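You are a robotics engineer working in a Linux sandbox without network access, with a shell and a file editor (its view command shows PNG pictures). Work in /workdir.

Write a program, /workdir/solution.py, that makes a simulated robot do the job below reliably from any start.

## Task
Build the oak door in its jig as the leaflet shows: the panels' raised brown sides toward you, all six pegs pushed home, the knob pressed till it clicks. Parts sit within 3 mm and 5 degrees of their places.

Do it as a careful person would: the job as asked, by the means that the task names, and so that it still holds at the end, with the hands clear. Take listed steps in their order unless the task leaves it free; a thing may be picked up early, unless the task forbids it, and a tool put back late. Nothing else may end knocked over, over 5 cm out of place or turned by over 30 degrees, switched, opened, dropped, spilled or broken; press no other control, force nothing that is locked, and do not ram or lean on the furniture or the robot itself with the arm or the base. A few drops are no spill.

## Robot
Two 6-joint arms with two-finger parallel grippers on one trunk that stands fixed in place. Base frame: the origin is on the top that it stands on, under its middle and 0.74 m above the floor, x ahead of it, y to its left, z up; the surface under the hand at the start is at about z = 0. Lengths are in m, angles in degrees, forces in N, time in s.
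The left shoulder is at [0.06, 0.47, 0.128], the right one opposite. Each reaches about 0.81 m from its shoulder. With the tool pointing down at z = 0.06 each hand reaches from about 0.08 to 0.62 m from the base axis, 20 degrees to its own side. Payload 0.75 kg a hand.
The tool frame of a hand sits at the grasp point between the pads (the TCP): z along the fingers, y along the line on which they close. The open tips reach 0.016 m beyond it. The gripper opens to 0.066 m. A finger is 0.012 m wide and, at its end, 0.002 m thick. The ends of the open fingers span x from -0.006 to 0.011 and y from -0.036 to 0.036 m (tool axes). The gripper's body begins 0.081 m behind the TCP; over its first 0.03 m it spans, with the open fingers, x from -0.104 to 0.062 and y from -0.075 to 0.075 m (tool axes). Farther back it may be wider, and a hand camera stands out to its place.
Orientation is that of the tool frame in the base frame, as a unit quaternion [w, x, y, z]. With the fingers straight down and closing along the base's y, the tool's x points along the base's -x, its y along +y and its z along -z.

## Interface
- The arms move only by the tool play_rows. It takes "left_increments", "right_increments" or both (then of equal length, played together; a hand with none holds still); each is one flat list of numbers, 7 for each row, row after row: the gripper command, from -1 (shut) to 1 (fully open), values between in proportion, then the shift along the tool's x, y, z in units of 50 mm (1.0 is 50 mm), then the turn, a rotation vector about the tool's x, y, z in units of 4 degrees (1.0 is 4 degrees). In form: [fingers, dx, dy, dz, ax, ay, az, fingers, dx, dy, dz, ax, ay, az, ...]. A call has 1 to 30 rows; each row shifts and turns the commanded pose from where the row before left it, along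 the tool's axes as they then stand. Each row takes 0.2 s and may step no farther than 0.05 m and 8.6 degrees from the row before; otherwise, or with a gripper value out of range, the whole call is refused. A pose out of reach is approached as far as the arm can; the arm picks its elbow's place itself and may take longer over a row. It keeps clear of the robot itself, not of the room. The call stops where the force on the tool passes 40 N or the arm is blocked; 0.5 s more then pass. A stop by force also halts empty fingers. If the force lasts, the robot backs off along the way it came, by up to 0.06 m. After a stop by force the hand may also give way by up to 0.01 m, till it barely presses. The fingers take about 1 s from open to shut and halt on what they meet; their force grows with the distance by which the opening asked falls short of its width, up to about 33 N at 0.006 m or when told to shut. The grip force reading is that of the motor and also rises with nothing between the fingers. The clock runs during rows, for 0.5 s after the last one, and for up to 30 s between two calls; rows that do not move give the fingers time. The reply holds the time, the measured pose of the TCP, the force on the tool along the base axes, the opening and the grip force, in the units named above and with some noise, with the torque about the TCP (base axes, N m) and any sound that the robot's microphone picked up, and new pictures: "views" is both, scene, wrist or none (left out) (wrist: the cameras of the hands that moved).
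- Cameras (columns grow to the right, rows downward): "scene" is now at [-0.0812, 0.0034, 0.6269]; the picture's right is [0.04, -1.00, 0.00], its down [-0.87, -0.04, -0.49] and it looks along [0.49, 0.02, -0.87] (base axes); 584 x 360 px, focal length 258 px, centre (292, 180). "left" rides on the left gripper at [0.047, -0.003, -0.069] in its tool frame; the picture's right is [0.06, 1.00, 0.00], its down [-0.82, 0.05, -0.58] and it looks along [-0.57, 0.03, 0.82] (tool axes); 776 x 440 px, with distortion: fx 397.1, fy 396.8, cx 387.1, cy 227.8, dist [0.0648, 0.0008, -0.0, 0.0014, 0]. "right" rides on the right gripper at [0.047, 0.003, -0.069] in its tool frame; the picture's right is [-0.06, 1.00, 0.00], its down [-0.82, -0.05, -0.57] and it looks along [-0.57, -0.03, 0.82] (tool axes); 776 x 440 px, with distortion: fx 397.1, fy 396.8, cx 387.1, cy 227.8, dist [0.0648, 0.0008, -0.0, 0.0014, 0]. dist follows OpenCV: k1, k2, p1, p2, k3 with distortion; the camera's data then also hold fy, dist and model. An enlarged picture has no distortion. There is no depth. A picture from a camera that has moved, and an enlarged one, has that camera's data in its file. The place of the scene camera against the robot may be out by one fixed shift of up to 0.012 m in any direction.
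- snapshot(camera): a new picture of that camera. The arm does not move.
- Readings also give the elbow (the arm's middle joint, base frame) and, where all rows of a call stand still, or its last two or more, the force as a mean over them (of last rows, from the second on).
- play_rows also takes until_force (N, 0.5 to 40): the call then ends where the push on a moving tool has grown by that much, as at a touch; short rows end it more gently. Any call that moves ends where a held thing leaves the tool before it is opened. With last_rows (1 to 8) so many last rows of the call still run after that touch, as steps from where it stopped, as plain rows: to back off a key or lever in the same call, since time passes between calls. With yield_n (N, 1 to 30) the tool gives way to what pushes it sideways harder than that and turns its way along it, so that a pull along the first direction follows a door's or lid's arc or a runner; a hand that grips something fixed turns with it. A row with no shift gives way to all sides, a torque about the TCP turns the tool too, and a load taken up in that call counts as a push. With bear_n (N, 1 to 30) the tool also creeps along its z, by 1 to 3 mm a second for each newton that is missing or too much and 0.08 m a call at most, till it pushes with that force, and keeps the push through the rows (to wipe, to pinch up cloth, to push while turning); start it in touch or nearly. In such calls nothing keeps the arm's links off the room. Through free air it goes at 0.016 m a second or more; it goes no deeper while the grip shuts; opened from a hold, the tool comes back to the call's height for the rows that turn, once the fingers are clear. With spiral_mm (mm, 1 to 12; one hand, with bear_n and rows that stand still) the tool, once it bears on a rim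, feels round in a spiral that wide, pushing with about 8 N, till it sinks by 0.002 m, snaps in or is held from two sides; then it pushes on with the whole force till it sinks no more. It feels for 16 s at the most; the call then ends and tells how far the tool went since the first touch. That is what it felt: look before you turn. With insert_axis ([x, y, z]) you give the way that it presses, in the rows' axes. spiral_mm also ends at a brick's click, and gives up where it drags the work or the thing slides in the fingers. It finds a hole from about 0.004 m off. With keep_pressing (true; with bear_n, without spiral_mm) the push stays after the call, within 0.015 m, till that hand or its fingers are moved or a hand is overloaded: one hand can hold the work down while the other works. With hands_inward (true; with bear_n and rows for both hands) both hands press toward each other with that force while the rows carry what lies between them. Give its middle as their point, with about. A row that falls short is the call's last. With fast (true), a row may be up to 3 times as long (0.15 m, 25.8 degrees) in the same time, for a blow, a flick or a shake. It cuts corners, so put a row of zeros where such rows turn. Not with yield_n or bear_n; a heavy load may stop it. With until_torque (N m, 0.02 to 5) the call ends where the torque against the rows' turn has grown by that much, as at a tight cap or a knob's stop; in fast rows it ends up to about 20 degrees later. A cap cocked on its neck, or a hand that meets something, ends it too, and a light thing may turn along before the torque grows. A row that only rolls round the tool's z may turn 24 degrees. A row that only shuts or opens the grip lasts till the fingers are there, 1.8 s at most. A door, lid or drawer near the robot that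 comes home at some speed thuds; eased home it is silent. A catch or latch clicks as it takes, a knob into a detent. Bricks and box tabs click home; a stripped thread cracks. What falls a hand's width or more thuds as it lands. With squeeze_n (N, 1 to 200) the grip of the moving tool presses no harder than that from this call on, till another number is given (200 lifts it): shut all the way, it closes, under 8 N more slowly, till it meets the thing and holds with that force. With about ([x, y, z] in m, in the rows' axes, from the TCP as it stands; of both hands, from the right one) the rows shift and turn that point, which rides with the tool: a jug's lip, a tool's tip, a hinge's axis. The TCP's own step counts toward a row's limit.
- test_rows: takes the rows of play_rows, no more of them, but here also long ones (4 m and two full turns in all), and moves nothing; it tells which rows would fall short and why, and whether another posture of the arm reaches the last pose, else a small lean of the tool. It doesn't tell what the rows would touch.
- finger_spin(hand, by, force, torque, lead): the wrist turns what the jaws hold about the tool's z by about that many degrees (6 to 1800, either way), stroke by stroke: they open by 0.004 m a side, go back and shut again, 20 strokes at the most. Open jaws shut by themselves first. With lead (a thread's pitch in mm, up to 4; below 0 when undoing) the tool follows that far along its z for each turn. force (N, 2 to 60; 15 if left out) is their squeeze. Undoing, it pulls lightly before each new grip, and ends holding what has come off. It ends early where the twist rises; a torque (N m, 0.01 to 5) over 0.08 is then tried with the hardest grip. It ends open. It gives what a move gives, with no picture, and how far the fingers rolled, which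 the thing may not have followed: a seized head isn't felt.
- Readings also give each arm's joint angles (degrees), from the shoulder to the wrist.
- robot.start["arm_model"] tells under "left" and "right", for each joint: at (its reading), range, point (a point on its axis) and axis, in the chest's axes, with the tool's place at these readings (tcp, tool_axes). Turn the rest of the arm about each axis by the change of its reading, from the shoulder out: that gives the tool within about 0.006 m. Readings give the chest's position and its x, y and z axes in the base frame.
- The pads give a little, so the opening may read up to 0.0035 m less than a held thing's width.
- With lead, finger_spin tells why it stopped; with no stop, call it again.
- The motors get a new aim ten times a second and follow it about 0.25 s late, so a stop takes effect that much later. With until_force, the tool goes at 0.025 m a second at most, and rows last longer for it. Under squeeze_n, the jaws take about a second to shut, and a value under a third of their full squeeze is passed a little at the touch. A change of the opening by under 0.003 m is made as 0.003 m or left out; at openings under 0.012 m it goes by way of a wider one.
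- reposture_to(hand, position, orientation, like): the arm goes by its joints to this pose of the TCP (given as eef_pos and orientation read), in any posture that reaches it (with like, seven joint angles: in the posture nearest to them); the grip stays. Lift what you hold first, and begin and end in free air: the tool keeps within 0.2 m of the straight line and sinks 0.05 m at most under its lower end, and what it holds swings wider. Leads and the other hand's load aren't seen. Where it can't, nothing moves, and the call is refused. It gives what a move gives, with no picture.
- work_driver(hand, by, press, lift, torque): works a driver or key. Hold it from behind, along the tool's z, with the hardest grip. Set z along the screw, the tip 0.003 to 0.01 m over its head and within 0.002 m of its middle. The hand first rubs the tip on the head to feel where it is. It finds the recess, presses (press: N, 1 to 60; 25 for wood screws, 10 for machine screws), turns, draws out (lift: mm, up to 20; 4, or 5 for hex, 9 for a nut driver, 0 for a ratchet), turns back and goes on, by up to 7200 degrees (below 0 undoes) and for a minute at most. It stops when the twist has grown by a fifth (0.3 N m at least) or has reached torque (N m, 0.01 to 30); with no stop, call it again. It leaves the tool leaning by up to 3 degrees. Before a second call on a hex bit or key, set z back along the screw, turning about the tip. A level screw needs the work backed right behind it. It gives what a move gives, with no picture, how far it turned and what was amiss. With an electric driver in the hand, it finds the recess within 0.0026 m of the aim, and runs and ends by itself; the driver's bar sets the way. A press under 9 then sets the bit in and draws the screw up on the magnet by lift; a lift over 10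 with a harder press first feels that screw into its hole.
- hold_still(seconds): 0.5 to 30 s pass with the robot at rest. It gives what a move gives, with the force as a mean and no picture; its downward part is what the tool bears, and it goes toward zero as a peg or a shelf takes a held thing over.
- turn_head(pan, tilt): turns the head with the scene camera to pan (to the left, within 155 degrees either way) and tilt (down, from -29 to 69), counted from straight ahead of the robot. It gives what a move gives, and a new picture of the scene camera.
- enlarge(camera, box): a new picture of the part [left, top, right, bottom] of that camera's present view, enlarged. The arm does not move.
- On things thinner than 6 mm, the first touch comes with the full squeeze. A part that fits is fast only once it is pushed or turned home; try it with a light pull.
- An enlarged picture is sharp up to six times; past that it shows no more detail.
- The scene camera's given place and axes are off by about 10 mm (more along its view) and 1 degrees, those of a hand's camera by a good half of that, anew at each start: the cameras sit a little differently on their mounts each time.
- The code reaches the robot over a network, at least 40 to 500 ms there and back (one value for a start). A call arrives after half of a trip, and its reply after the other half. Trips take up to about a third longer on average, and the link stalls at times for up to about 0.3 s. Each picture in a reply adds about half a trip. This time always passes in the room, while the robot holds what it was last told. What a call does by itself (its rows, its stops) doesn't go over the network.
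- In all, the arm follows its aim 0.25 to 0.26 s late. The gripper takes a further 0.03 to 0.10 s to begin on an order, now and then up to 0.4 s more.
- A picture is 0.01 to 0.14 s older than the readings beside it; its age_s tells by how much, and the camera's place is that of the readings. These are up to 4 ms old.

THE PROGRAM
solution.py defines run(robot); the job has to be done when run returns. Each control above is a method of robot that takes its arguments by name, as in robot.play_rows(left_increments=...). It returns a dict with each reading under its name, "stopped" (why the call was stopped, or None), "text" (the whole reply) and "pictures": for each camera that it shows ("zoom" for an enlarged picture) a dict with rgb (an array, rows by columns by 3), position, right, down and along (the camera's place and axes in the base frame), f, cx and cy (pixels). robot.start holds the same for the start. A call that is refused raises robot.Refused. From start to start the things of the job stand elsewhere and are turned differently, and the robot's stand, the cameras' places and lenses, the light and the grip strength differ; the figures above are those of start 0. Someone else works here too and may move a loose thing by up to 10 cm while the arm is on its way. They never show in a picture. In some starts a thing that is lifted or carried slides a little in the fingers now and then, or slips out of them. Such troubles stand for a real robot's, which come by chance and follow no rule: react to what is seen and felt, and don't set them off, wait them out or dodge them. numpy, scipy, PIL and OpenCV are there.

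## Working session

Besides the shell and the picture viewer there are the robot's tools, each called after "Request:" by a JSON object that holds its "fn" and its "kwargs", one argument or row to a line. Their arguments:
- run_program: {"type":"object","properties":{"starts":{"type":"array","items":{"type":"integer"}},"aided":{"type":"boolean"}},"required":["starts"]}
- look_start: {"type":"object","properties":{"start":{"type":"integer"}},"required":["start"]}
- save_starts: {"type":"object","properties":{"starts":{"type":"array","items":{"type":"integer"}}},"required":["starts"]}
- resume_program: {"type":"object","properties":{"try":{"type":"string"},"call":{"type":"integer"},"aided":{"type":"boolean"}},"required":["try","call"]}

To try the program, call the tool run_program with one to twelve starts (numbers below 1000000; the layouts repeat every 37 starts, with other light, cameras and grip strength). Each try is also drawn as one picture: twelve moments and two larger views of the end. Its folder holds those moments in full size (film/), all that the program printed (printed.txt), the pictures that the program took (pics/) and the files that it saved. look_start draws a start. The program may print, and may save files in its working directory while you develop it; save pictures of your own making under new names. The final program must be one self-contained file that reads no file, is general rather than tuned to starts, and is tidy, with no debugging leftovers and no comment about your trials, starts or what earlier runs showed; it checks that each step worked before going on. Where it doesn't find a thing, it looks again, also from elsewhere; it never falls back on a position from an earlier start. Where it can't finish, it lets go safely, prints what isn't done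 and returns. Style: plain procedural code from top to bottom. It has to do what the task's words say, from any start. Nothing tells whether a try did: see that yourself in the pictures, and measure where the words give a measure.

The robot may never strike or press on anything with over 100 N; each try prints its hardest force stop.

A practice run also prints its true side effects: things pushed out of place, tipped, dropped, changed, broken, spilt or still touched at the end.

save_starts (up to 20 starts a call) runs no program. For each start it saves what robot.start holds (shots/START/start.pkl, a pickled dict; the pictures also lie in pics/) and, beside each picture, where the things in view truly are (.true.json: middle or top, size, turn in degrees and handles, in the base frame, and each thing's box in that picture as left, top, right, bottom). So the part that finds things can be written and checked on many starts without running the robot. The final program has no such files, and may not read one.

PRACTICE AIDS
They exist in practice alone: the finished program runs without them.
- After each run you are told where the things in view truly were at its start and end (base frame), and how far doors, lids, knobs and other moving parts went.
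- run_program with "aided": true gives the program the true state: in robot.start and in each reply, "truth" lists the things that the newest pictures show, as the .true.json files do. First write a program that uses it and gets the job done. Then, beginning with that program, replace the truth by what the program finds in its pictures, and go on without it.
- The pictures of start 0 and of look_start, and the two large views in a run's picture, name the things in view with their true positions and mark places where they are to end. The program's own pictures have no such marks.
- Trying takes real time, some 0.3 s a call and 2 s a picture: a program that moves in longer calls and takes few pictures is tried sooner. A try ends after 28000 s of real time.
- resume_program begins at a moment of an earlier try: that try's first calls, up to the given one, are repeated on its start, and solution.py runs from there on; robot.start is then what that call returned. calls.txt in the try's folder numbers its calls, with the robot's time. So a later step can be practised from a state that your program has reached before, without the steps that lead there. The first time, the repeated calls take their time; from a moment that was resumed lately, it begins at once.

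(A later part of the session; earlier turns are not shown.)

```bash
cd /workdir; ls runs; cat $(ls -d runs/*_start0 | tail -1)/printed.txt
```

```text
002_start1
004_start0
005_start0
005_start1
005_start2
truth [{'name': 'plain door stile', 'centre': [0.4, 0.17, 0.031], 'size': [0.36, 0.019, 0.045], 'yaw': -90.0, 'tilt': 0, 'foot_top_z': [0.008, 0.053]}, {'name': 'knob stile', 'centre': [0.46, 0.17, 0.031], 'size': [0.36, 0.045, 0.019], 'yaw': -90.0, 'tilt': 90, 'foot_top_z': [0.008, 0.053]}, {'name': 'end rail', 'centre': [0.17, -0.065, 0.01], 'size': [0.045, 0.019, 0.181], 'yaw': 146.0, 'tilt': 90, 'foot_top_z': [0.0, 0.019]}, {'name': 'double-grooved rail', 'centre': [0.274, -0.241, 0.032], 'size': [0.045, 0.019, 0.181], 'yaw': 90.0, 'tilt': 94, 'foot_top_z': [0.001, 0.063]}, {'name': 'end rail', 'centre': [0.469, -0.301, 0.01], 'size': [0.045, 0.019, 0.181], 'yaw': -161.0, 'tilt': 90, 'foot_top_z': [0.0, 0.019]}]
start          t=0.00 real=0.00 [0.3479, -0.0675, 0.2313] [-0.004, -0.001, 1.0, -0.005] [54.4, 31.7, 0.0, 43.1, 0.1, 106.1, 54.3] [0.0, -0.6, -0.2] None
zero           t=0.80 real=0.40 [0.3479, -0.0677, 0.2313] [-0.004, -0.001, 1.0, -0.006] [54.4, 31.7, 0.0, 43.1, 0.0, 106.1, 54.3] [2.2, 3.5, 1.8] None
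zero           t=1.70 real=0.33 [0.3479, -0.0677, 0.2312] [-0.004, -0.001, 1.0, -0.006] [54.4, 31.7, 0.0, 43.1, 0.0, 106.1, 54.3] [2.8, 1.6, 1.4] None
zero           t=2.60 real=0.32 [0.3479, -0.0677, 0.2312] [-0.004, -0.001, 1.0, -0.006] [54.4, 31.7, 0.0, 43.1, 0.0, 106.1, 54.3] [1.9, 1.6, 0.8] None
time: 2.6
left_eef_pos: [0.3624, 0.2105, 0.2322]
left_orientation: [-0.002, 0.0, 1.0, 0.003]
left_ft_force: [2.5, -1.5, 1.5]
left_mean force: [2.17, -1.41, 1.64]
left_moment: [0.12, 0.08, 0.0]
left_opening: 0.0659
left_finger_force: 0.0
left_joint angles: [40.7, 8.0, 0.0, 79.1, 0.0, 93.5, 40.6]
left_elbow: [0.1361, 0.4041, 0.4171]
right_eef_pos: [0.3479, -0.0677, 0.2312]
right_orientation: [-0.004, -0.001, 1.0, -0.006]
right_ft_force: [1.9, 1.6, 0.8]
right_mean force: [1.32, 2.02, 1.27]
right_moment: [0.03, 0.06, 0.05]
right_opening: 0.0659
right_finger_force: 0.2
right_joint angles: [54.4, 31.7, 0.0, 43.1, 0.0, 106.1, 54.3]
right_elbow: [0.1809, -0.3012, 0.352]
right joints allow a turn about the tool's z of: [120.0, -230.0]
chest position: [-0.0002, 0.0001, 0.128]
chest axes: [[1.0, 0.0, 0.0], [0.0, 1.0, 0.0], [0.0, 0.0, 1.0]]
head pan, tilt: [2.5, 60.9]
['stopped', 'text', 'time', 'left_eef_pos', 'left_orientation', 'left_ft_force', 'left_mean force', 'left_moment', 'left_opening', 'left_finger_force', 'left_joint angles', 'left_elbow', 'right_eef_pos', 'right_orientation', 'right_ft_force', 'right_mean force', 'right_moment', 'right_opening', 'right_finger_force', 'right_joint angles', 'right_elbow', "right joints allow a turn about the tool's z of", 'chest position', 'chest axes', 'head pan, tilt', 'truth', 'pictures']
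down50         t=4.00 real=0.55 [0.348, -0.0665, 0.1706] [-0.011, -0.002, 1.0, -0.016] [54.5, 30.6, 0.0, 56.8, 0.0, 94.9, 54.2] [6.8, 8.2, 2.9] None
zero           t=5.30 real=0.47 [0.3479, -0.0666, 0.1704] [-0.011, -0.002, 1.0, -0.016] [54.5, 30.5, 0.0, 56.9, 0.0, 94.8, 54.2] [6.5, 8.7, 2.1] None
zero           t=6.60 real=0.66 [0.3478, -0.0667, 0.1706] [-0.011, -0.002, 1.0, -0.016] [54.5, 30.5, 0.0, 57.0, 0.0, 94.8, 54.2] [5.7, 8.5, 2.1] None
ax0 1mm        t=7.70 real=0.41 [0.3477, -0.0668, 0.1696] [-0.011, -0.002, 1.0, -0.016] [54.5, 30.4, 0.0, 57.2, 0.0, 94.6, 54.2] [5.9, 9.0, 1.9] None
ax0 1mm        t=8.80 real=0.39 [0.3471, -0.0674, 0.1695] [-0.011, -0.001, 1.0, -0.016] [54.5, 30.3, 0.0, 57.4, 0.0, 94.5, 54.3] [7.7, 8.9, 2.1] None
ax0 1mm        t=9.80 real=0.38 [0.3466, -0.0672, 0.1696] [-0.011, -0.001, 1.0, -0.016] [54.6, 30.2, 0.0, 57.5, 0.0, 94.5, 54.4] [6.8, 7.9, 1.7] None
ax0 1mm        t=10.90 real=0.35 [0.3452, -0.0676, 0.1696] [-0.011, -0.001, 1.0, -0.017] [54.7, 29.9, 0.0, 58.1, 0.0, 94.3, 54.5] [6.0, 8.6, 1.6] None
ax0 1mm        t=12.00 real=0.57 [0.3447, -0.0674, 0.1697] [-0.011, -0.001, 1.0, -0.017] [54.7, 29.9, 0.0, 58.1, 0.0, 94.3, 54.5] [7.7, 8.4, 3.0] None
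ax0 1mm        t=13.00 real=0.40 [0.3433, -0.0673, 0.1694] [-0.011, -0.001, 1.0, -0.017] [54.9, 29.7, 0.0, 58.3, 0.0, 94.2, 54.7] [7.2, 9.6, 3.1] None
ax0 -1mm       t=14.10 real=0.40 [0.3432, -0.0673, 0.1696] [-0.011, -0.002, 1.0, -0.017] [54.9, 29.7, 0.0, 58.4, 0.0, 94.2, 54.7] [2.0, 3.4, -1.4] None
ax0 -1mm       t=15.20 real=0.36 [0.343, -0.0672, 0.1702] [-0.01, -0.002, 1.0, -0.016] [54.9, 29.7, 0.0, 58.4, 0.0, 94.2, 54.7] [2.2, 2.5, -1.4] None
ax0 -1mm       t=16.30 real=0.38 [0.3433, -0.0673, 0.1705] [-0.01, -0.002, 1.0, -0.016] [54.9, 29.6, 0.0, 58.3, 0.0, 94.2, 54.7] [0.8, 1.1, -2.7] None
ax0 -1mm       t=17.40 real=0.54 [0.3435, -0.0674, 0.1708] [-0.01, -0.001, 1.0, -0.016] [54.9, 29.6, 0.0, 58.3, 0.0, 94.2, 54.7] [0.3, 2.0, -1.9] None
ax0 -1mm       t=18.40 real=0.37 [0.3449, -0.0675, 0.1722] [-0.01, -0.002, 1.0, -0.014] [54.7, 29.6, 0.0, 58.1, 0.0, 94.3, 54.5] [-1.8, -2.0, -3.2] None
ax0 -1mm       t=19.50 real=0.39 [0.3457, -0.0673, 0.1746] [-0.008, -0.002, 1.0, -0.011] [54.7, 29.6, 0.0, 57.7, 0.0, 94.4, 54.5] [-2.7, -3.1, -2.4] None
ax1 1mm        t=20.60 real=0.37 [0.3461, -0.0668, 0.1762] [-0.007, -0.001, 1.0, -0.011] [54.6, 29.5, 0.0, 57.4, 0.0, 94.5, 54.4] [-3.4, -3.8, -3.6] None
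ax1 1mm        t=21.60 real=0.37 [0.3467, -0.0661, 0.1787] [-0.005, -0.001, 1.0, -0.008] [54.6, 29.5, 0.0, 56.9, 0.0, 94.6, 54.4] [-2.8, -3.9, -2.8] None
ax1 1mm        t=22.70 real=0.59 [0.3469, -0.0658, 0.1802] [-0.004, -0.001, 1.0, -0.007] [54.6, 29.5, 0.0, 56.6, 0.0, 94.8, 54.4] [-3.6, -4.2, -3.0] None
ax1 1mm        t=23.80 real=0.37 [0.3471, -0.0657, 0.1811] [-0.003, -0.001, 1.0, -0.006] [54.6, 29.5, 0.0, 56.5, 0.0, 94.9, 54.4] [-4.6, -6.8, -3.6] None
ax1 1mm        t=24.90 real=0.48 [0.3473, -0.0652, 0.1822] [-0.003, -0.002, 1.0, -0.005] [54.7, 29.5, 0.0, 56.2, 0.0, 95.0, 54.5] [-3.8, -6.5, -3.5] None
ax1 1mm        t=25.90 real=0.39 [0.3473, -0.0642, 0.1848] [-0.002, -0.002, 1.0, -0.003] [54.7, 29.5, 0.0, 55.7, 0.0, 95.2, 54.5] [-4.8, -8.0, -3.3] None
ax1 -1mm       t=27.00 real=0.37 [0.3473, -0.0641, 0.1852] [-0.002, -0.002, 1.0, -0.003] [54.7, 29.6, 0.0, 55.6, 0.0, 95.3, 54.5] [-3.4, -4.7, -1.2] None
ax1 -1mm       t=28.10 real=0.56 [0.3472, -0.064, 0.185] [-0.002, -0.002, 1.0, -0.003] [54.7, 29.6, 0.0, 55.6, 0.0, 95.3, 54.5] [1.3, 3.0, 3.1] None
ax1 -1mm       t=29.10 real=0.45 [0.3469, -0.0645, 0.1842] [-0.003, -0.002, 1.0, -0.004] [54.7, 29.6, 0.0, 55.7, 0.0, 95.3, 54.5] [1.7, 3.9, 2.9] None
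ax1 -1mm       t=30.20 real=0.38 [0.3466, -0.0653, 0.1804] [-0.004, -0.002, 1.0, -0.007] [54.7, 29.6, 0.0, 56.5, 0.0, 94.9, 54.5] [0.6, 3.0, 1.2] None
ax1 -1mm       t=31.20 real=0.37 [0.3465, -0.0657, 0.1795] [-0.004, -0.002, 1.0, -0.008] [54.7, 29.6, 0.0, 56.7, -0.1, 94.8, 54.5] [4.0, 5.7, 2.8] None
ax1 -1mm       t=32.30 real=0.41 [0.3465, -0.0661, 0.1792] [-0.005, -0.002, 1.0, -0.009] [54.7, 29.6, 0.0, 56.8, -0.1, 94.8, 54.5] [2.7, 5.5, 3.1] None
ax2 1mm        t=33.40 real=0.58 [0.3464, -0.066, 0.1777] [-0.005, -0.002, 1.0, -0.009] [54.7, 29.6, 0.0, 57.0, -0.1, 94.6, 54.5] [3.1, 5.9, 2.4] None
ax2 1mm        t=34.50 real=0.37 [0.3465, -0.0667, 0.1758] [-0.006, -0.001, 1.0, -0.01] [54.6, 29.6, 0.0, 57.4, -0.1, 94.4, 54.4] [3.5, 5.8, 3.2] None
ax2 1mm        t=35.60 real=0.36 [0.3466, -0.0666, 0.1758] [-0.005, -0.001, 1.0, -0.01] [54.6, 29.5, 0.0, 57.4, -0.1, 94.3, 54.4] [3.0, 5.7, 2.6] None
ax2 1mm        t=36.60 real=0.38 [0.3468, -0.0663, 0.1751] [-0.005, -0.001, 1.0, -0.009] [54.6, 29.5, 0.0, 57.6, -0.1, 94.1, 54.4] [3.9, 6.3, 2.9] None
ax2 1mm        t=37.70 real=0.36 [0.3468, -0.067, 0.1734] [-0.006, -0.001, 1.0, -0.01] [54.6, 29.5, 0.0, 57.9, -0.1, 93.9, 54.4] [2.2, 4.8, 1.7] None
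ax2 1mm        t=38.80 real=0.52 [0.3469, -0.0668, 0.1718] [-0.006, -0.001, 1.0, -0.01] [54.6, 29.5, 0.0, 58.2, -0.1, 93.6, 54.4] [4.3, 6.7, 2.6] None
ax2 -1mm       t=39.90 real=0.37 [0.3468, -0.067, 0.1716] [-0.006, -0.001, 1.0, -0.01] [54.6, 29.5, 0.0, 58.3, -0.1, 93.6, 54.4] [3.0, 4.7, 1.6] None
ax2 -1mm       t=40.90 real=0.39 [0.3468, -0.0671, 0.1717] [-0.006, -0.001, 1.0, -0.01] [54.6, 29.5, 0.0, 58.3, -0.1, 93.6, 54.4] [1.0, 2.4, 0.3] None
ax2 -1mm       t=42.00 real=0.37 [0.3468, -0.0672, 0.1718] [-0.006, -0.001, 1.0, -0.01] [54.6, 29.5, 0.0, 58.3, -0.1, 93.6, 54.4] [2.2, 1.7, -0.4] None
ax2 -1mm       t=43.10 real=0.38 [0.3463, -0.068, 0.1722] [-0.008, -0.001, 1.0, -0.012] [54.6, 29.4, 0.0, 58.3, -0.1, 93.9, 54.4] [-2.6, -3.6, -3.8] None
ax2 -1mm       t=44.10 real=0.59 [0.3463, -0.0685, 0.1733] [-0.008, -0.001, 1.0, -0.012] [54.6, 29.4, 0.0, 58.1, -0.1, 94.1, 54.4] [-2.6, -2.2, -3.4] None
ax2 -1mm       t=45.20 real=0.39 [0.346, -0.0685, 0.1741] [-0.008, -0.001, 1.0, -0.012] [54.6, 29.4, 0.0, 58.0, -0.1, 94.3, 54.4] [-1.7, -3.8, -3.4] None
rot0 1deg      t=46.30 real=0.36 [0.3459, -0.0691, 0.1808] [-0.008, -0.001, 1.0, -0.013] [54.6, 29.4, 0.0, 56.7, -0.1, 95.6, 54.4] [-3.4, -5.4, -3.0] None
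rot0 1deg      t=47.40 real=0.38 [0.3473, -0.0702, 0.186] [-0.004, -0.001, 1.0, -0.017] [54.6, 29.6, 0.0, 55.3, -0.7, 97.0, 54.4] [-5.7, -8.5, -3.5] None
rot0 1deg      t=48.50 real=0.39 [0.3472, -0.07, 0.1861] [-0.001, -0.002, 1.0, -0.026] [55.0, 30.3, 0.0, 54.3, -1.6, 98.0, 54.6] [-5.1, -8.3, -2.4] None
rot0 -1deg     t=49.50 real=0.53 [0.3468, -0.0679, 0.1843] [-0.002, -0.002, 1.0, -0.022] [55.0, 30.3, 0.0, 54.6, -1.2, 97.3, 54.6] [1.8, 3.7, 2.9] None
rot0 -1deg     t=50.60 real=0.40 [0.3471, -0.0672, 0.1782] [-0.008, -0.002, 1.0, -0.018] [54.7, 30.3, 0.0, 55.7, -0.4, 96.1, 54.3] [4.3, 6.7, 2.7] None
rot0 -1deg     t=51.70 real=0.38 [0.3482, -0.0665, 0.1711] [-0.008, -0.002, 1.0, -0.015] [54.5, 30.3, 0.0, 57.1, -0.2, 94.5, 54.2] [5.4, 8.6, 2.1] None
rot1 1deg      t=52.70 real=0.42 [0.3465, -0.0674, 0.1732] [-0.017, -0.002, 1.0, -0.013] [54.3, 30.2, 0.0, 56.8, 0.6, 95.3, 54.1] [-1.1, -1.5, -2.9] None
rot1 1deg      t=53.80 real=0.41 [0.3462, -0.0678, 0.1769] [-0.021, -0.002, 1.0, -0.009] [54.0, 30.2, 0.0, 56.1, 1.4, 96.0, 53.9] [-3.5, -4.9, -2.6] None
rot1 1deg      t=54.90 real=0.56 [0.3458, -0.0682, 0.1824] [-0.027, -0.001, 1.0, -0.006] [53.7, 30.2, 0.0, 55.1, 2.2, 97.1, 53.7] [-6.2, -6.1, -3.1] None
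rot1 -1deg     t=56.00 real=0.37 [0.3478, -0.0682, 0.1822] [-0.023, -0.001, 1.0, -0.005] [53.7, 30.2, 0.0, 55.1, 1.8, 96.8, 53.7] [2.4, 2.4, 2.3] None
rot1 -1deg     t=57.00 real=0.48 [0.3489, -0.0683, 0.1771] [-0.017, -0.001, 1.0, -0.009] [53.9, 30.2, 0.0, 56.1, 1.0, 95.7, 53.8] [5.1, 6.7, 2.6] None
rot1 -1deg     t=58.10 real=0.51 [0.3491, -0.068, 0.1742] [-0.011, 0.0, 1.0, -0.012] [54.2, 30.2, 0.0, 56.6, 0.2, 95.1, 54.1] [5.2, 7.3, 2.8] None
rot2 1deg      t=59.20 real=0.40 [0.3493, -0.0681, 0.172] [-0.011, 0.009, 1.0, -0.013] [54.2, 30.2, 0.0, 57.1, 0.2, 94.6, 55.2] [5.0, 7.8, 1.9] None
rot2 1deg      t=60.20 real=0.61 [0.3492, -0.0681, 0.1721] [-0.011, 0.017, 1.0, -0.013] [54.2, 30.2, 0.0, 57.1, 0.2, 94.6, 56.2] [3.9, 6.1, 1.9] None
rot2 1deg      t=61.30 real=0.40 [0.3491, -0.0681, 0.1722] [-0.01, 0.025, 1.0, -0.013] [54.2, 30.1, 0.0, 57.1, 0.2, 94.6, 57.0] [4.4, 5.5, 2.4] None
rot2 -1deg     t=62.40 real=0.40 [0.349, -0.0681, 0.1723] [-0.011, 0.018, 1.0, -0.013] [54.2, 30.1, 0.0, 57.2, 0.2, 94.6, 56.3] [4.4, 5.1, 1.3] None
rot2 -1deg     t=63.50 real=0.38 [0.349, -0.0682, 0.1725] [-0.011, 0.012, 1.0, -0.012] [54.2, 30.1, 0.0, 57.2, 0.2, 94.6, 55.5] [4.2, 3.8, 1.0] None
rot2 -1deg     t=64.50 real=0.53 [0.3488, -0.068, 0.1727] [-0.01, 0.001, 1.0, -0.012] [54.2, 30.0, 0.0, 57.2, 0.2, 94.6, 54.2] [4.0, 6.0, 2.2] None
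long           t=71.20 real=2.17 [0.3487, -0.068, 0.1738] [-0.01, 0.0, 1.0, -0.011] [54.2, 29.9, 0.0, 57.3, 0.2, 94.5, 54.2] [2.4, 4.2, 0.7] None
snap 0.8092751502990723 ['stopped', 'text', 'taken', 'truth', 'pictures']
snap 0.4111011028289795
zoom 0.595977783203125 (443, 776, 3)
zoom 0.6347742080688477 {'position': array([ 0.3035, -0.0633,  0.2425]), 'right': array([ 0.0598,  0.9979, -0.0227]), 'down': array([ 0.828 , -0.0369,  0.5595]), 'along': array([ 0.5576, -0.0522, -0.8284]), 'f': 406.7, 'cx': 388.4, 'cy': 228.7, 'age_s': 0.016, 'rgb': (443, 776, 3)}
zoom 0.39746665954589844 (360, 584, 3)
snap 0.6352095603942871 ['stopped', 'text', 'taken', 'truth', 'pictures']
snap 0.42824721336364746
zoom 0.5771632194519043 (443, 776, 3)
zoom 0.6947906017303467 {'position': array([ 0.3035, -0.0633,  0.2427]), 'right': array([ 0.0597,  0.998 , -0.0223]), 'down': array([ 0.8278, -0.037 ,  0.5597]), 'along': array([ 0.5578, -0.0519, -0.8283]), 'f': 406.7, 'cx': 388.4, 'cy': 228.7, 'age_s': 0.016, 'rgb': (443, 776, 3)}
zoom 0.4146082401275635 (360, 584, 3)
matmul 0.2358689308166504
loop 0.129624605178833
```

```bash
cd /workdir; mkdir -p src dev
cat > src/a_geom.py <<'E'
import itertools
import math

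import cv2
import numpy as np
from scipy.spatial.transform import Rotation

MM = 0.001
DEG = math.pi / 180
EX, EY, EZ = np.eye(3)


# ---------------------------------------------------------------- poses (4 x 4 matrices)

def pose(position=(0, 0, 0), rotation=None):
    T = np.eye(4)
    T[:3, 3] = position
    if rotation is not None:
        T[:3, :3] = rotation
    return T


def rot(vector):
    return cv2.Rodrigues(np.asarray(vector, float).reshape(3, 1))[0]


def rotvec(R):
    return Rotation.from_matrix(R[:3, :3]).as_rotvec()


def inv(T):
    return pose(-T[:3, :3].T @ T[:3, 3], T[:3, :3].T)


def apply(T, points):
    return np.asarray(points, float) @ T[:3, :3].T + T[:3, 3]


def unit(v):
    v = np.asarray(v, float)
    return v / (np.linalg.norm(v, axis=-1, keepdims=True) + 1e-12)


def norm(v):
    return float(np.linalg.norm(v))


def frame(position, y, z):
    """The pose with this z axis and its y axis as near to y as can be."""
    z = unit(z)
    x = unit(np.cross(y, z))
    return pose(position, np.column_stack([x, np.cross(z, x), z]))


def shifted(T, shift):
    return pose(T[:3, 3] + shift, T[:3, :3])


def nudged(T, step):
    """T shifted by step[:3] and turned about its own origin by step[3:], in outer axes."""
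    return pose(T[:3, 3] + step[:3], rot(step[3:]) @ T[:3, :3])


def gap(A, B):
    """The step for which nudged(A, step) is B."""
    return np.r_[B[:3, 3] - A[:3, 3], rotvec(B[:3, :3] @ A[:3, :3].T)]


def turned_about(T, point, vector):
    R = rot(vector)
    return pose(point + R @ (T[:3, 3] - point), R @ T[:3, :3])

E
cat > src/b_kin.py <<'E'

# ---------------------------------------------------------------- arm kinematics
# Joints: waist, shoulder, elbow, forearm roll, wrist pitch, wrist roll (radians, signs as on the right arm).

HANDS = ("left", "right")
OTHER = {"left": "right", "right": "left"}
SHOULDER = {"left": np.array([0.06, 0.47, 0.128]), "right": np.array([0.06, -0.47, 0.128])}
MIRROR = {"left": np.array([-1, 1, 1, -1, 1, -1]), "right": np.ones(6)}
UPPER_ARM, UPPER_BEND = math.hypot(0.3, 0.05955), math.atan2(0.05955, 0.3)
FOREARM, HAND_LENGTH = 0.3, 0.1998
JOINT_LOW = np.array([-175, -104, 2, -175, -105, -175]) * DEG
JOINT_HIGH = np.array([175, 70, 178, 175, 126, 175]) * DEG


def rot_y(a):
    c, s = math.cos(a), math.sin(a)
    return np.array([[c, 0, s], [0, 1, 0], [-s, 0, c]])


def rot_z(a):
    c, s = math.cos(a), math.sin(a)
    return np.array([[c, -s, 0], [s, c, 0], [0, 0, 1]])


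def chain(hand, q):
    """The tool pose, and a point on and the direction of each joint's axis."""
    waist = rot_z(q[0])
    elbow = SHOULDER[hand] + waist @ rot_y(q[1] + UPPER_BEND)[:, 2] * UPPER_ARM
    fore = waist @ rot_y(q[1] + q[2]) @ rot_z(q[3])
    wrist = elbow + fore[:, 2] * FOREARM
    tool = fore @ rot_y(q[4]) @ rot_z(q[5])
    points = np.array([SHOULDER[hand], SHOULDER[hand], elbow, wrist, wrist, wrist])
    axes = np.array([EZ, waist[:, 1], waist[:, 1], fore[:, 2], fore[:, 1], tool[:, 2]])
    return pose(wrist + tool[:, 2] * HAND_LENGTH, tool), points, axes


def forward(hand, q):
    return chain(hand, q)[0]


def jacobian(hand, q):
    T, points, axes = chain(hand, q)
    return np.vstack([np.cross(axes, T[:3, 3] - points).T, axes.T])


def wrap(a):
    return (a + math.pi) % (2 * math.pi) - math.pi


def postures(hand, T, margin=0.0):
    """All elbow-up joint sets that put the tool at T and keep the margin from the joints' ends."""
    w = T[:3, 3] - T[:3, 2] * HAND_LENGTH - SHOULDER[hand]
    span = norm(w)
    if not 0.05 < span < UPPER_ARM + FOREARM - 0.001:
        return []
    lean = math.atan2(math.hypot(w[0], w[1]), w[2])
    upper = lean - math.acos((UPPER_ARM ** 2 + span ** 2 - FOREARM ** 2) / (2 * UPPER_ARM * span))
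    fore = lean + math.acos((FOREARM ** 2 + span ** 2 - UPPER_ARM ** 2) / (2 * FOREARM * span))
    waist, shoulder = math.atan2(w[1], w[0]), upper - UPPER_BEND
    M = (rot_z(waist) @ rot_y(fore)).T @ T[:3, :3]
    pitch = math.acos(min(1.0, max(-1.0, M[2, 2])))
    roll, spin = math.atan2(M[1, 2], M[0, 2]), math.atan2(M[2, 1], -M[2, 0])
    both = [np.array([waist, shoulder, fore - shoulder, roll, pitch, spin]),
            np.array([waist, shoulder, fore - shoulder, wrap(roll + math.pi), -pitch, wrap(spin + math.pi)])]
    return [q for q in both if np.all(q > JOINT_LOW + margin) and np.all(q < JOINT_HIGH - margin)]


def nearest_posture(hand, T, like, margin=0.0):
    return min(postures(hand, T, margin), key=lambda q: norm(q - like), default=None)


def read_pose(reply, hand):
    w, x, y, z = reply[hand + "_orientation"]
    return pose(reply[hand + "_eef_pos"], Rotation.from_quat([x, y, z, w]).as_matrix())


def read_joints(reply, hand):
    """The joint readings, sharpened with the more finely read places of the tool and the elbow."""
    q = np.delete(np.array(reply[hand + "_joint angles"], float), 2) * DEG * MIRROR[hand]
    T, points, axes = chain(hand, q)
    elbow = np.zeros((3, 6))
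    elbow[:, :2] = np.cross(axes[:2], points[2] - points[:2]).T
    weight = np.r_[[1 / 0.0001] * 3, [1 / 0.001] * 3, [1 / 0.0001] * 3, [1 / 0.0006] * 6]
    A = np.vstack([jacobian(hand, q), elbow, np.eye(6)])
    b = np.r_[gap(T, read_pose(reply, hand)), np.array(reply[hand + "_elbow"]) - points[2], np.zeros(6)]
    return q + np.linalg.lstsq(A * weight[:, None], b * weight, rcond=None)[0]

E
cat > build.py <<'E'
import sys,glob
parts=[open(f).read() for f in sorted(glob.glob('/workdir/src/*.py')) if len(sys.argv)==1 or not f.endswith('z_main.py')]
for f in sys.argv[1:]: parts.append('\n'+open(f).read())
open('/workdir/solution.py','w').write(''.join(parts).rstrip()+'\n')
E
cat > lib.py <<'E'
import glob
for _f in sorted(glob.glob('/workdir/src/*.py')):
    exec(compile(open(_f).read(),_f,'exec'))
np.set_printoptions(precision=4,suppress=True,linewidth=170)
E
python3 -c "
from lib import *
import pickle
for s in range(0,40,5):
  d=pickle.load(open(f'shots/{s}/start.pkl','rb'))
  for h in HANDS:
    q=read_joints(d,h); T,P,A=chain(h,q)
    print(s,h,gap(T,read_pose(d,h))*1000,(P[2]-d[h+'_elbow'])*1000, d['chest position'], nearest_posture(h,read_pose(d,h),q)/DEG-q/DEG)
    p=d['pictures'][h]; C=pose(p['position'],np.column_stack([p['right'],p['down'],p['along']]))
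    if s<11: print('    ',(inv(T)@C)[:3].T.ravel(),p['f'],p['cx'],p['cy'],p['dist'])
"
```

```text
0 left [ 0.0007  0.1233 -0.0353 -0.6544 -0.957   0.9909] [ 0.1891  0.3278 -0.2636] [-0.0002, 0.0001, 0.128] [ 0.0101 -0.0629  0.0903  0.0068 -0.0933 -0.0464]
     [ 0.0613  0.9982 -0.0003 -0.8167  0.0501 -0.5749 -0.5738  0.0356  0.8182  0.0473 -0.0021 -0.0678] 397.1 387.1 227.8 [ 0.0648  0.0008 -0.      0.0014  0.    ]
0 right [ 0.0579  0.0773 -0.0652  0.2354 -1.0846  0.0017] [0.246  0.3661 0.1711] [-0.0002, 0.0001, 0.128] [ 0.0169 -0.0291  0.0624 -0.0442 -0.0805  0.0051]
     [-0.0596  0.9982  0.0006 -0.8171 -0.0484 -0.5745 -0.5734 -0.0346  0.8185  0.0466  0.0033 -0.0679] 397.1 387.1 227.8 [ 0.0648  0.0008 -0.      0.0014  0.    ]Traceback (most recent call last):
  File "<string>", line 8, in <module>
    print(s,h,gap(T,read_pose(d,h))*1000,(P[2]-d[h+'_elbow'])*1000, d['chest position'], nearest_posture(h,read_pose(d,h),q)/DEG-q/DEG)
                                                                                         ~~~~~~~~~~~~~~~~~~~~~~~~~~~~~~~~~~~^~~~
TypeError: unsupported operand type(s) for /: 'NoneType' and 'float'
```

```bash
cd /workdir; python3 -c "
from lib import *
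import pickle
cams={h:[] for h in HANDS}
for s in range(0,40):
  d=pickle.load(open(f'shots/{s}/start.pkl','rb'))
  for h in HANDS:
    q=read_joints(d,h); T,P,A=chain(h,q)
    m=d['arm_model'][h]; pt=np.array(m['point'])
    if s%6==5: print(s,h,np.round(q/DEG,1),gap(T,read_pose(d,h))*1000,(P[2]-d[h+'_elbow'])*1000, np.round([norm(pt[3]-pt[1]),norm(pt[5]-pt[3]),norm(m['tcp']-pt[5])],4),pt[1],d['chest position'])
    p=d['pictures'][h]; C=pose(p['position'],np.column_stack([p['right'],p['down'],p['along']]))
    cams[h].append(np.r_[(inv(T)@C)[:3].T.ravel(),p['f'],p['fy'],p['cx'],p['cy'],p['dist']])
for h in HANDS: print(np.mean(cams[h],0),np.std(cams[h],0),sep='\n')
"
```

```text
5 left [-62.6  41.4  17.5  -0.1 121.7 -62.5] [ 0.0687 -0.1103  0.0239  0.5073  0.4969  0.3985] [-0.0619  0.1822 -0.2467] [0.3059 0.3001 0.1998] [0.06 0.47 0.  ] [0.0001, 0.0, 0.1279]
5 right [22.6 -8.5 94.5  0.1 94.6 22.5] [ 0.036   0.0413 -0.043  -1.5652 -1.0938 -0.1913] [ 0.2542 -0.376  -0.384 ] [0.3058 0.3    0.1997] [ 0.06 -0.47  0.  ] [0.0001, 0.0, 0.1279]
11 left [-39.3   2.1  87.5   0.   91.  -39.3] [-0.0849  0.1023  0.0408  0.1101 -0.9659  0.9876] [-0.1937  0.1823 -0.4202] [0.3059 0.3    0.1997] [0.06 0.47 0.  ] [-0.0002, 0.0002, 0.1281]
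11 right [ 54.5  32.   43.7   0.1 105.2  54.4] [-0.0038  0.0151 -0.0133 -0.2101 -1.8835 -0.2415] [-0.1702 -0.2761 -0.2999] [0.3059 0.3    0.1997] [ 0.06 -0.47  0.  ] [-0.0002, 0.0002, 0.1281]
17 left [-49.4   1.7  79.5   0.   99.5 -49.3] [-0.035   0.0434 -0.0702 -0.9903 -1.4219  1.2003] [0.1763 0.0327 0.0562] [0.3059 0.3    0.1998] [0.06 0.47 0.  ] [-0.0, -0.0, 0.1279]
17 right [52.3 18.6 65.1 -0.2 96.9 52.2] [-0.0334 -0.0232  0.0542  0.2564  0.204  -0.3762] [-0.0549  0.2029  0.4251] [0.3058 0.3001 0.1997] [ 0.06 -0.47  0.  ] [-0.0, -0.0, 0.1279]
23 left [-62.6  32.9  41.   -0.1 107.  -62.6] [-0.0866  0.0227 -0.0032 -0.4934 -2.1478  0.7168] [-0.3608  0.0935 -0.2406] [0.3059 0.3    0.1997] [0.06 0.47 0.  ] [0.0002, -0.0, 0.128]
23 right [36.8 -9.2 90.3 -0.  99.4 36.8] [ 0.0561  0.0207  0.0556 -0.9228  1.3498  0.2351] [-0.2887  0.4379 -0.4358] [0.3059 0.2999 0.1997] [ 0.06 -0.47  0.  ] [0.0002, -0.0, 0.128]
29 left [-50.7  10.5  75.6   0.   94.5 -50.5] [-0.0654  0.1154  0.1138 -1.2965 -1.3114  0.9441] [-0.108   0.3206 -0.0148] [0.3058 0.3    0.1997] [0.06 0.47 0.  ] [-0.0, 0.0001, 0.128]
29 right [50.9 11.7 74.   0.  95.1 50.9] [ 0.0946 -0.0175 -0.1535 -0.0089 -1.1525 -0.3374] [ 0.3543 -0.2233 -0.6081] [0.3059 0.3    0.1997] [ 0.06 -0.47  0.  ] [-0.0, 0.0001, 0.128]
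35 left [-53.7  26.8  52.3  -0.  101.7 -53.5] [-0.082   0.0419  0.0051 -0.0573 -0.9123  0.4808] [-0.3594  0.1479 -0.2657] [0.3059 0.3    0.1998] [0.06 0.47 0.  ] [0.0, -0.0001, 0.128]
35 right [ 49.   -0.3  74.5   0.  106.2  49. ] [ 0.0608  0.0561  0.0622 -0.8231  1.2721  1.01  ] [ 0.1223 -0.0945  0.1752] [0.3059 0.3    0.1997] [ 0.06 -0.47  0.  ] [0.0, -0.0001, 0.128]
[  0.0606   0.9982   0.      -0.8164   0.0495  -0.5753  -0.5743   0.0348   0.8179   0.0473  -0.0028  -0.0678 397.1    396.8    387.1    227.8      0.0648   0.0008
   0.       0.0014   0.    ]
[0.001  0.0001 0.0011 0.0007 0.0011 0.001  0.001  0.0009 0.0007 0.0006 0.0004 0.0003 0.     0.     0.     0.     0.     0.     0.     0.     0.    ]
[ -0.0601   0.9982   0.0004  -0.8163  -0.0489  -0.5755  -0.5744  -0.0349   0.8178   0.0469   0.003   -0.0679 397.1    396.8    387.1    227.8      0.0648   0.0008
   0.       0.0014   0.    ]
[0.0009 0.0001 0.0011 0.0006 0.0011 0.0008 0.0008 0.001  0.0006 0.0008 0.0005 0.001  0.     0.     0.     0.     0.     0.     0.     0.     0.    ]
```

```bash
cd /workdir; sed -i 's|\[1 / 0.0001\] \* 3, \[1 / 0.001\] \* 3, \[1 / 0.0001\] \* 3|[1 / 0.0001] * 3, [1 / 0.001] * 3, [1 / 0.0003] * 3|' src/b_kin.py
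cat > dev/simple.py <<'E'
import pickle
CAM={'left':pose([0.0471,-0.003,-0.0679],np.array([[0.0603,0.9982,0],[-0.8164,0.0493,-0.5754],[-0.5744,0.0348,0.8178]]).T),
     'right':pose([0.0471,0.003,-0.0679],np.array([[-0.0603,0.9982,0],[-0.8164,-0.0493,-0.5754],[-0.5744,-0.0348,0.8178]]).T)}
AIM={};Q={};LOG=[];GRIP={'left':1,'right':1}
def init(robot):
    for h in HANDS:
        AIM[h]=read_pose(robot.start,h);Q[h]=read_joints(robot.start,h)
def rows_to(h,Ts):
    out=[];A=AIM[h]
    for T in Ts:
        D=inv(A)@T; out+=[float(GRIP[h]),*map(float,D[:3,3]/0.05),*map(float,rotvec(D)/(4*DEG))];A=T
    return out
def joint_move(robot,h,q,**k):
    n=int(max(np.abs(q-Q[h]).max()/(4*DEG),1))+1
    while True:
        Ts=[forward(h,Q[h]+(q-Q[h])*i/n) for i in range(n+1)]
        g=np.array([gap(a,b) for a,b in zip(Ts,Ts[1:])])
        if np.linalg.norm(g[:,:3],axis=1).max()<0.04 and np.linalg.norm(g[:,3:],axis=1).max()<8*DEG: break
        n+=1
    Ts=Ts[1:]+[Ts[-1]]*2
    for i in range(0,len(Ts),30):
        r=robot.play_rows(**{h+'_increments':rows_to(h,Ts[i:i+30])},views='none',**k);AIM[h]=Ts[i:i+30][-1]
        if r['stopped']: print('STOP',r['stopped'])
    Q[h]=q
    LOG.append(('move',h,q,{a:b for a,b in r.items() if a not in('pictures','text')}))
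    return r
def look_q(h,eye,target):
    eye=np.array(eye,float);z=unit(np.array(target)-eye);best=None
    for a in np.arange(0,360,10):
        C=frame(eye,np.cross(z,[0.3,0.2,0.1]),z)@pose(rotation=rot_z(a*DEG))
        T=C@inv(CAM[h])
        for q in postures(h,T,8*DEG):
            if q[4]<15*DEG or q[2]<25*DEG: continue
            c=abs(q[3])*1.5+0.3*abs(q[5])+3*(1+T[2,2])
            if best is None or c<best[0]: best=(c,q,T)
    return best
def shot(robot,cam,box=None,tag=''):
    r=robot.snapshot(camera=cam) if box is None else robot.enlarge(camera=cam,box=[int(v) for v in box])
    p=list(r['pictures'].values())[0]
    LOG.append(('pic',cam,tag,{a:(cv2.imencode('.png',b)[1] if a=='rgb' else b) for a,b in p.items()}))
    return p
def up(robot,h,z=0.25):
    T=AIM[h].copy()
    if T[2,3]<z:
        T[2,3]=z; q=nearest_posture(h,T,Q[h])
        if q is not None: joint_move(robot,h,q)
def save(): pickle.dump(LOG,open('log.pkl','wb'))
E
cat > dev/collect1.py <<'E'
def run(robot):
    init(robot)
    park={'left':np.array([10,-25,105,0,95,0])*DEG,'right':np.array([-10,-25,105,0,95,0])*DEG}
    for h in HANDS: up(robot,h,0.26); joint_move(robot,h,park[h])
    r=robot.turn_head(pan=0,tilt=56); p=r['pictures']['scene']
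    def pr(X):
        d=np.array(X)-p['position']
        return p['cx']+p['f']*d@p['right']/(d@p['along']),p['cy']+p['f']*d@p['down']/(d@p['along'])
    shot(robot,'scene')
    for X in [(0.35,0.13,0.02),(0.35,0,0.02),(0.35,-0.13,0.02),(0.32,0.32,0.02),(0.48,0.27,0.03),(0.48,0.07,0.03),(0.39,-0.35,0.08),(0.28,-0.35,0.02),(0.19,-0.085,0.01),(0.19,-0.257,0.01)]:
        u,v=pr(X); shot(robot,'scene',(u-49,v-30,u+49,v+30),'z')
    for X in [(0.38,0.25,0.02),(0.35,0,0.02),(0.33,-0.3,0.02)]:
        u,v=pr(X); shot(robot,'scene',(u-110,v-68,u+110,v+68),'z')
    views={'left':[((0.30,0.15,0.22),(0.35,0.13,0.02)),((0.35,0.30,0.20),(0.35,0.15,0.02)),((0.20,0.12,0.16),(0.35,0.10,0.02)),((0.22,0.30,0.2),(0.32,0.315,0.02)),((0.32,0.45,0.17),(0.32,0.315,0.02)),
       ((0.33,0.315,0.22),(0.32,0.315,0.02)),((0.42,0.30,0.22),(0.46,0.30,0.03)),((0.44,0.17,0.24),(0.45,0.17,0.03)),((0.48,0.47,0.17),(0.48,0.30,0.03)),((0.33,0.17,0.20),(0.46,0.17,0.03))],
      'right':[((0.30,-0.13,0.22),(0.35,-0.13,0.02)),((0.20,-0.10,0.16),(0.35,-0.10,0.02)),((0.19,-0.085,0.20),(0.194,-0.085,0.01)),((0.08,-0.13,0.15),(0.194,-0.085,0.01)),((0.25,-0.22,0.18),(0.194,-0.085,0.01)),((0.29,-0.05,0.18),(0.194,-0.085,0.01)),
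       ((0.2,-0.257,0.2),(0.187,-0.257,0.01)),((0.26,-0.33,0.26),(0.33,-0.35,0.05)),((0.39,-0.55,0.22),(0.39,-0.35,0.08)),((0.36,-0.35,0.33),(0.39,-0.35,0.1)),((0.39,-0.2,0.28),(0.39,-0.35,0.08))]}
    for h in HANDS:
        for e,t in views[h]:
            b=look_q(h,e,t)
            if b is None: print('no',h,e); continue
            print(h,e,np.round(b[1]/DEG),np.round(b[2][:3,3],3))
            up(robot,h,0.2)
            T=b[2].copy(); T[2,3]=max(T[2,3],0.22); q=nearest_posture(h,T,b[1])
            if q is not None: joint_move(robot,h,q)
            joint_move(robot,h,b[1])
            shot(robot,h,None,'w'); shot(robot,h,(194,90,582,310),'z')
        up(robot,h); joint_move(robot,h,park[h])
    # gripper seen by the head
    for R in [frame([0.22,-0.05,0.25],EX,EY),frame([0.22,-0.05,0.25],[0.55,0,-0.83],EY),frame([0.22,-0.05,0.25],[0.83,0,0.55],EY),frame([0.22,-0.05,0.25],[-0.83,0,-0.55],EY)]:
        q=nearest_posture('right',R,Q['right']); print(q)
        if q is None: continue
        joint_move(robot,'right',q)
        u,v=pr(R[:3,3]-R[:3,2]*0.09); shot(robot,'scene',(u-105,v-65,u+105,v+65),'g')
    save()
E
python3 build.py dev/simple.py dev/collect1.py
```

```text
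(no output)
```

Request:
{"fn": "run_program", "kwargs": {
  "starts": [24]
}}

```text
start 24: the program ran to its end; ended at 279 s after 141 calls; force stops 0; side effects: none; picture: runs/006_start24/film.png
truly, at the start (base frame, m): plain door stile middle [0.45, 0.17, 0.031], turned -90.0 degrees; knob stile middle [0.51, 0.17, 0.031], turned -90.0 degrees; end rail middle [0.194, -0.085, 0.01], turned 23.0 degrees; double-grooved rail middle [0.187, -0.257, 0.01], turned -29.0 degrees; end rail middle [0.487, -0.264, 0.01], turned 44.0 degrees; raised door panel middle [0.358, -0.35, 0.08], turned -90.0 degrees; raised door panel middle [0.433, -0.35, 0.08], turned -90.0 degrees; walnut peg middle [0.277, 0.248, 0.03], turned -90.0 degrees; walnut peg middle [0.277, 0.292, 0.03], turned -90.0 degrees; walnut peg middle [0.277, 0.338, 0.03], turned -90.0 degrees; walnut peg middle [0.277, 0.383, 0.03], turned -90.0 degrees; walnut peg middle [0.367, 0.247, 0.03], turned -90.0 degrees; walnut peg middle [0.367, 0.293, 0.03], turned -90.0 degrees; door knob middle [0.356, 0.383, 0.029], turned -90.0 degrees; door leaflet middle [0.68, -0.079, 0.133], turned -90.0 degrees
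truly, at the end (base frame, m): plain door stile middle [0.45, 0.17, 0.031], turned -90.0 degrees; knob stile middle [0.51, 0.17, 0.031], turned -90.0 degrees; end rail middle [0.194, -0.085, 0.01], turned 23.0 degrees; double-grooved rail middle [0.187, -0.257, 0.01], turned -29.0 degrees; end rail middle [0.487, -0.264, 0.01], turned 44.0 degrees; raised door panel middle [0.358, -0.35, 0.08], turned -90.0 degrees; raised door panel middle [0.433, -0.35, 0.08], turned -90.0 degrees; walnut peg middle [0.277, 0.248, 0.03], turned -90.0 degrees; walnut peg middle [0.277, 0.292, 0.03], turned -90.0 degrees; walnut peg middle [0.277, 0.338, 0.03], turned -90.0 degrees; walnut peg middle [0.277, 0.383, 0.03], turned -90.0 degrees; walnut peg middle [0.367, 0.247, 0.03], turned -90.0 degrees; walnut peg middle [0.367, 0.293, 0.03], turned -90.0 degrees; door knob middle [0.356, 0.383, 0.029], turned -90.0 degrees
left (0.3, 0.15, 0.22) [-51.  28.  70.  -1. 104. -10.] [0.32  0.142 0.14 ]
left (0.35, 0.3, 0.2) [-38.  -2. 111.   0.  62.  66.] [0.35  0.247 0.136]
left (0.2, 0.12, 0.16) [-64.   6. 108.   8.  53. -67.] [0.26  0.112 0.103]
left (0.22, 0.3, 0.2) [-38. -11. 122.  -2.  75. -38.] [0.26  0.306 0.128]
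left (0.32, 0.45, 0.17) [-11. -11. 126.  -8.  67.  82.] [0.32  0.395 0.108]
left (0.33, 0.315, 0.22) [-31.  17.  92.   2. 108.   9.] [0.326 0.315 0.137]
left (0.42, 0.3, 0.22) [-24.  29.  69.   0. 106.  -5.] [0.437 0.3   0.139]
left (0.44, 0.17, 0.24) [-28.  42.  45. -27. 111. -53.] [0.443 0.17  0.157]
left (0.48, 0.47, 0.17) [ -1.  18.  88. -16.  79.  89.] [0.48  0.406 0.117]
left (0.33, 0.17, 0.2) [-43.  15.  88.   0.  74. -43.] [0.38  0.17  0.134]
right (0.3, -0.13, 0.22) [ 52.  32.  63.   2. 109.  19.] [ 0.32 -0.13  0.14]
right (0.2, -0.1, 0.16) [ 66.  11. 101. -11.  61.  71.] [ 0.26  -0.1    0.103]
right (0.19, -0.085, 0.2) [ 72.  36.  64.  -2. 114.  -5.] [ 0.192 -0.085  0.117]
right (0.08, -0.13, 0.15) [ 79.   0. 118.  -1.  49.  69.] [ 0.13  -0.11   0.087]
right (0.25, -0.22, 0.18) [ 59.  -3. 116.   2.  60. -64.] [ 0.23  -0.17   0.117]
right (0.29, -0.05, 0.18) [  66.   19.   88.   -4.   71. -135.] [ 0.25  -0.064  0.109]
right (0.2, -0.257, 0.2) [ 58.   9. 109.  -1. 100. -10.] [ 0.194 -0.257  0.118]
right (0.26, -0.33, 0.26) [ 31.  -4. 106.  -1.  98.  19.] [ 0.286 -0.338  0.182]
right (0.39, -0.55, 0.22) [-13.   4.  99.  18.  92. -96.] [ 0.39  -0.483  0.172]
right (0.36, -0.35, 0.33) [ 15.  11.  76.  12. 118.  21.] [ 0.37  -0.35   0.248]
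right (0.39, -0.2, 0.28) [ 33.  11.  79.   1.  95. 113.] [ 0.39  -0.249  0.214]
[ 0.94243222 -0.08555299  2.30817333  2.26644953  0.87221771  0.65638065]
[ 0.94243222 -0.08555299  2.30817333  2.26644953  0.87221771  1.64195989]
[ 0.94243222 -0.08555299  2.30817333  2.26644953  0.87221771  0.07116356]
[ 0.94243222 -0.08555299  2.30817333 -0.87514312 -0.87221771  0.07116356]
```

```bash
cd /workdir; cat > dev/sheet.py <<'E'
import cv2,numpy as np,pickle,sys
def sheet(ims,cols,out,w=None,labels=None):
    if w is None: w=1760//cols
    ims=[cv2.resize(m,(w,int(round(m.shape[0]*w/m.shape[1]))),interpolation=cv2.INTER_AREA if m.shape[1]>w else cv2.INTER_CUBIC) for m in ims]
    h=max(m.shape[0] for m in ims); rows=(len(ims)+cols-1)//cols
    W=np.zeros((rows*h,cols*w,3),np.uint8)
    for i,m in enumerate(ims):
        m=m.copy(); cv2.putText(m,str(labels[i] if labels else i),(4,18),0,0.6,(255,0,0),2)
        W[i//cols*h:i//cols*h+m.shape[0],i%cols*w:(i%cols+1)*w]=m
    cv2.imwrite(out,W[...,::-1])
def pics(path):
    L=pickle.load(open(path,'rb')); out=[]
    for e in L:
        if e[0]=='pic':
            p=dict(e[3]);p['rgb']=cv2.imdecode(p['rgb'],1);p['cam']=e[1];p['tag']=e[2];out.append(p)
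    return out
E
ls runs/006_start24 | head; python3 -c "
from dev.sheet import *
P=pics('runs/006_start24/log.pkl'); print(len(P))
ix=[i for i,p in enumerate(P) if p['tag']=='w']
sheet([P[i]['rgb'] for i in ix[:10]+ix[10:12]],3,'v/a.png',labels=ix[:12])
sheet([P[i]['rgb'] for i in ix[12:]],3,'v/b.png',labels=ix[12:])
sheet([p['rgb'] for p in P[-4:]],2,'v/c.png',w=700)
"
```

```text
calls.txt
film
film.png
log.pkl
pics
printed.txt
solution.py
60
```

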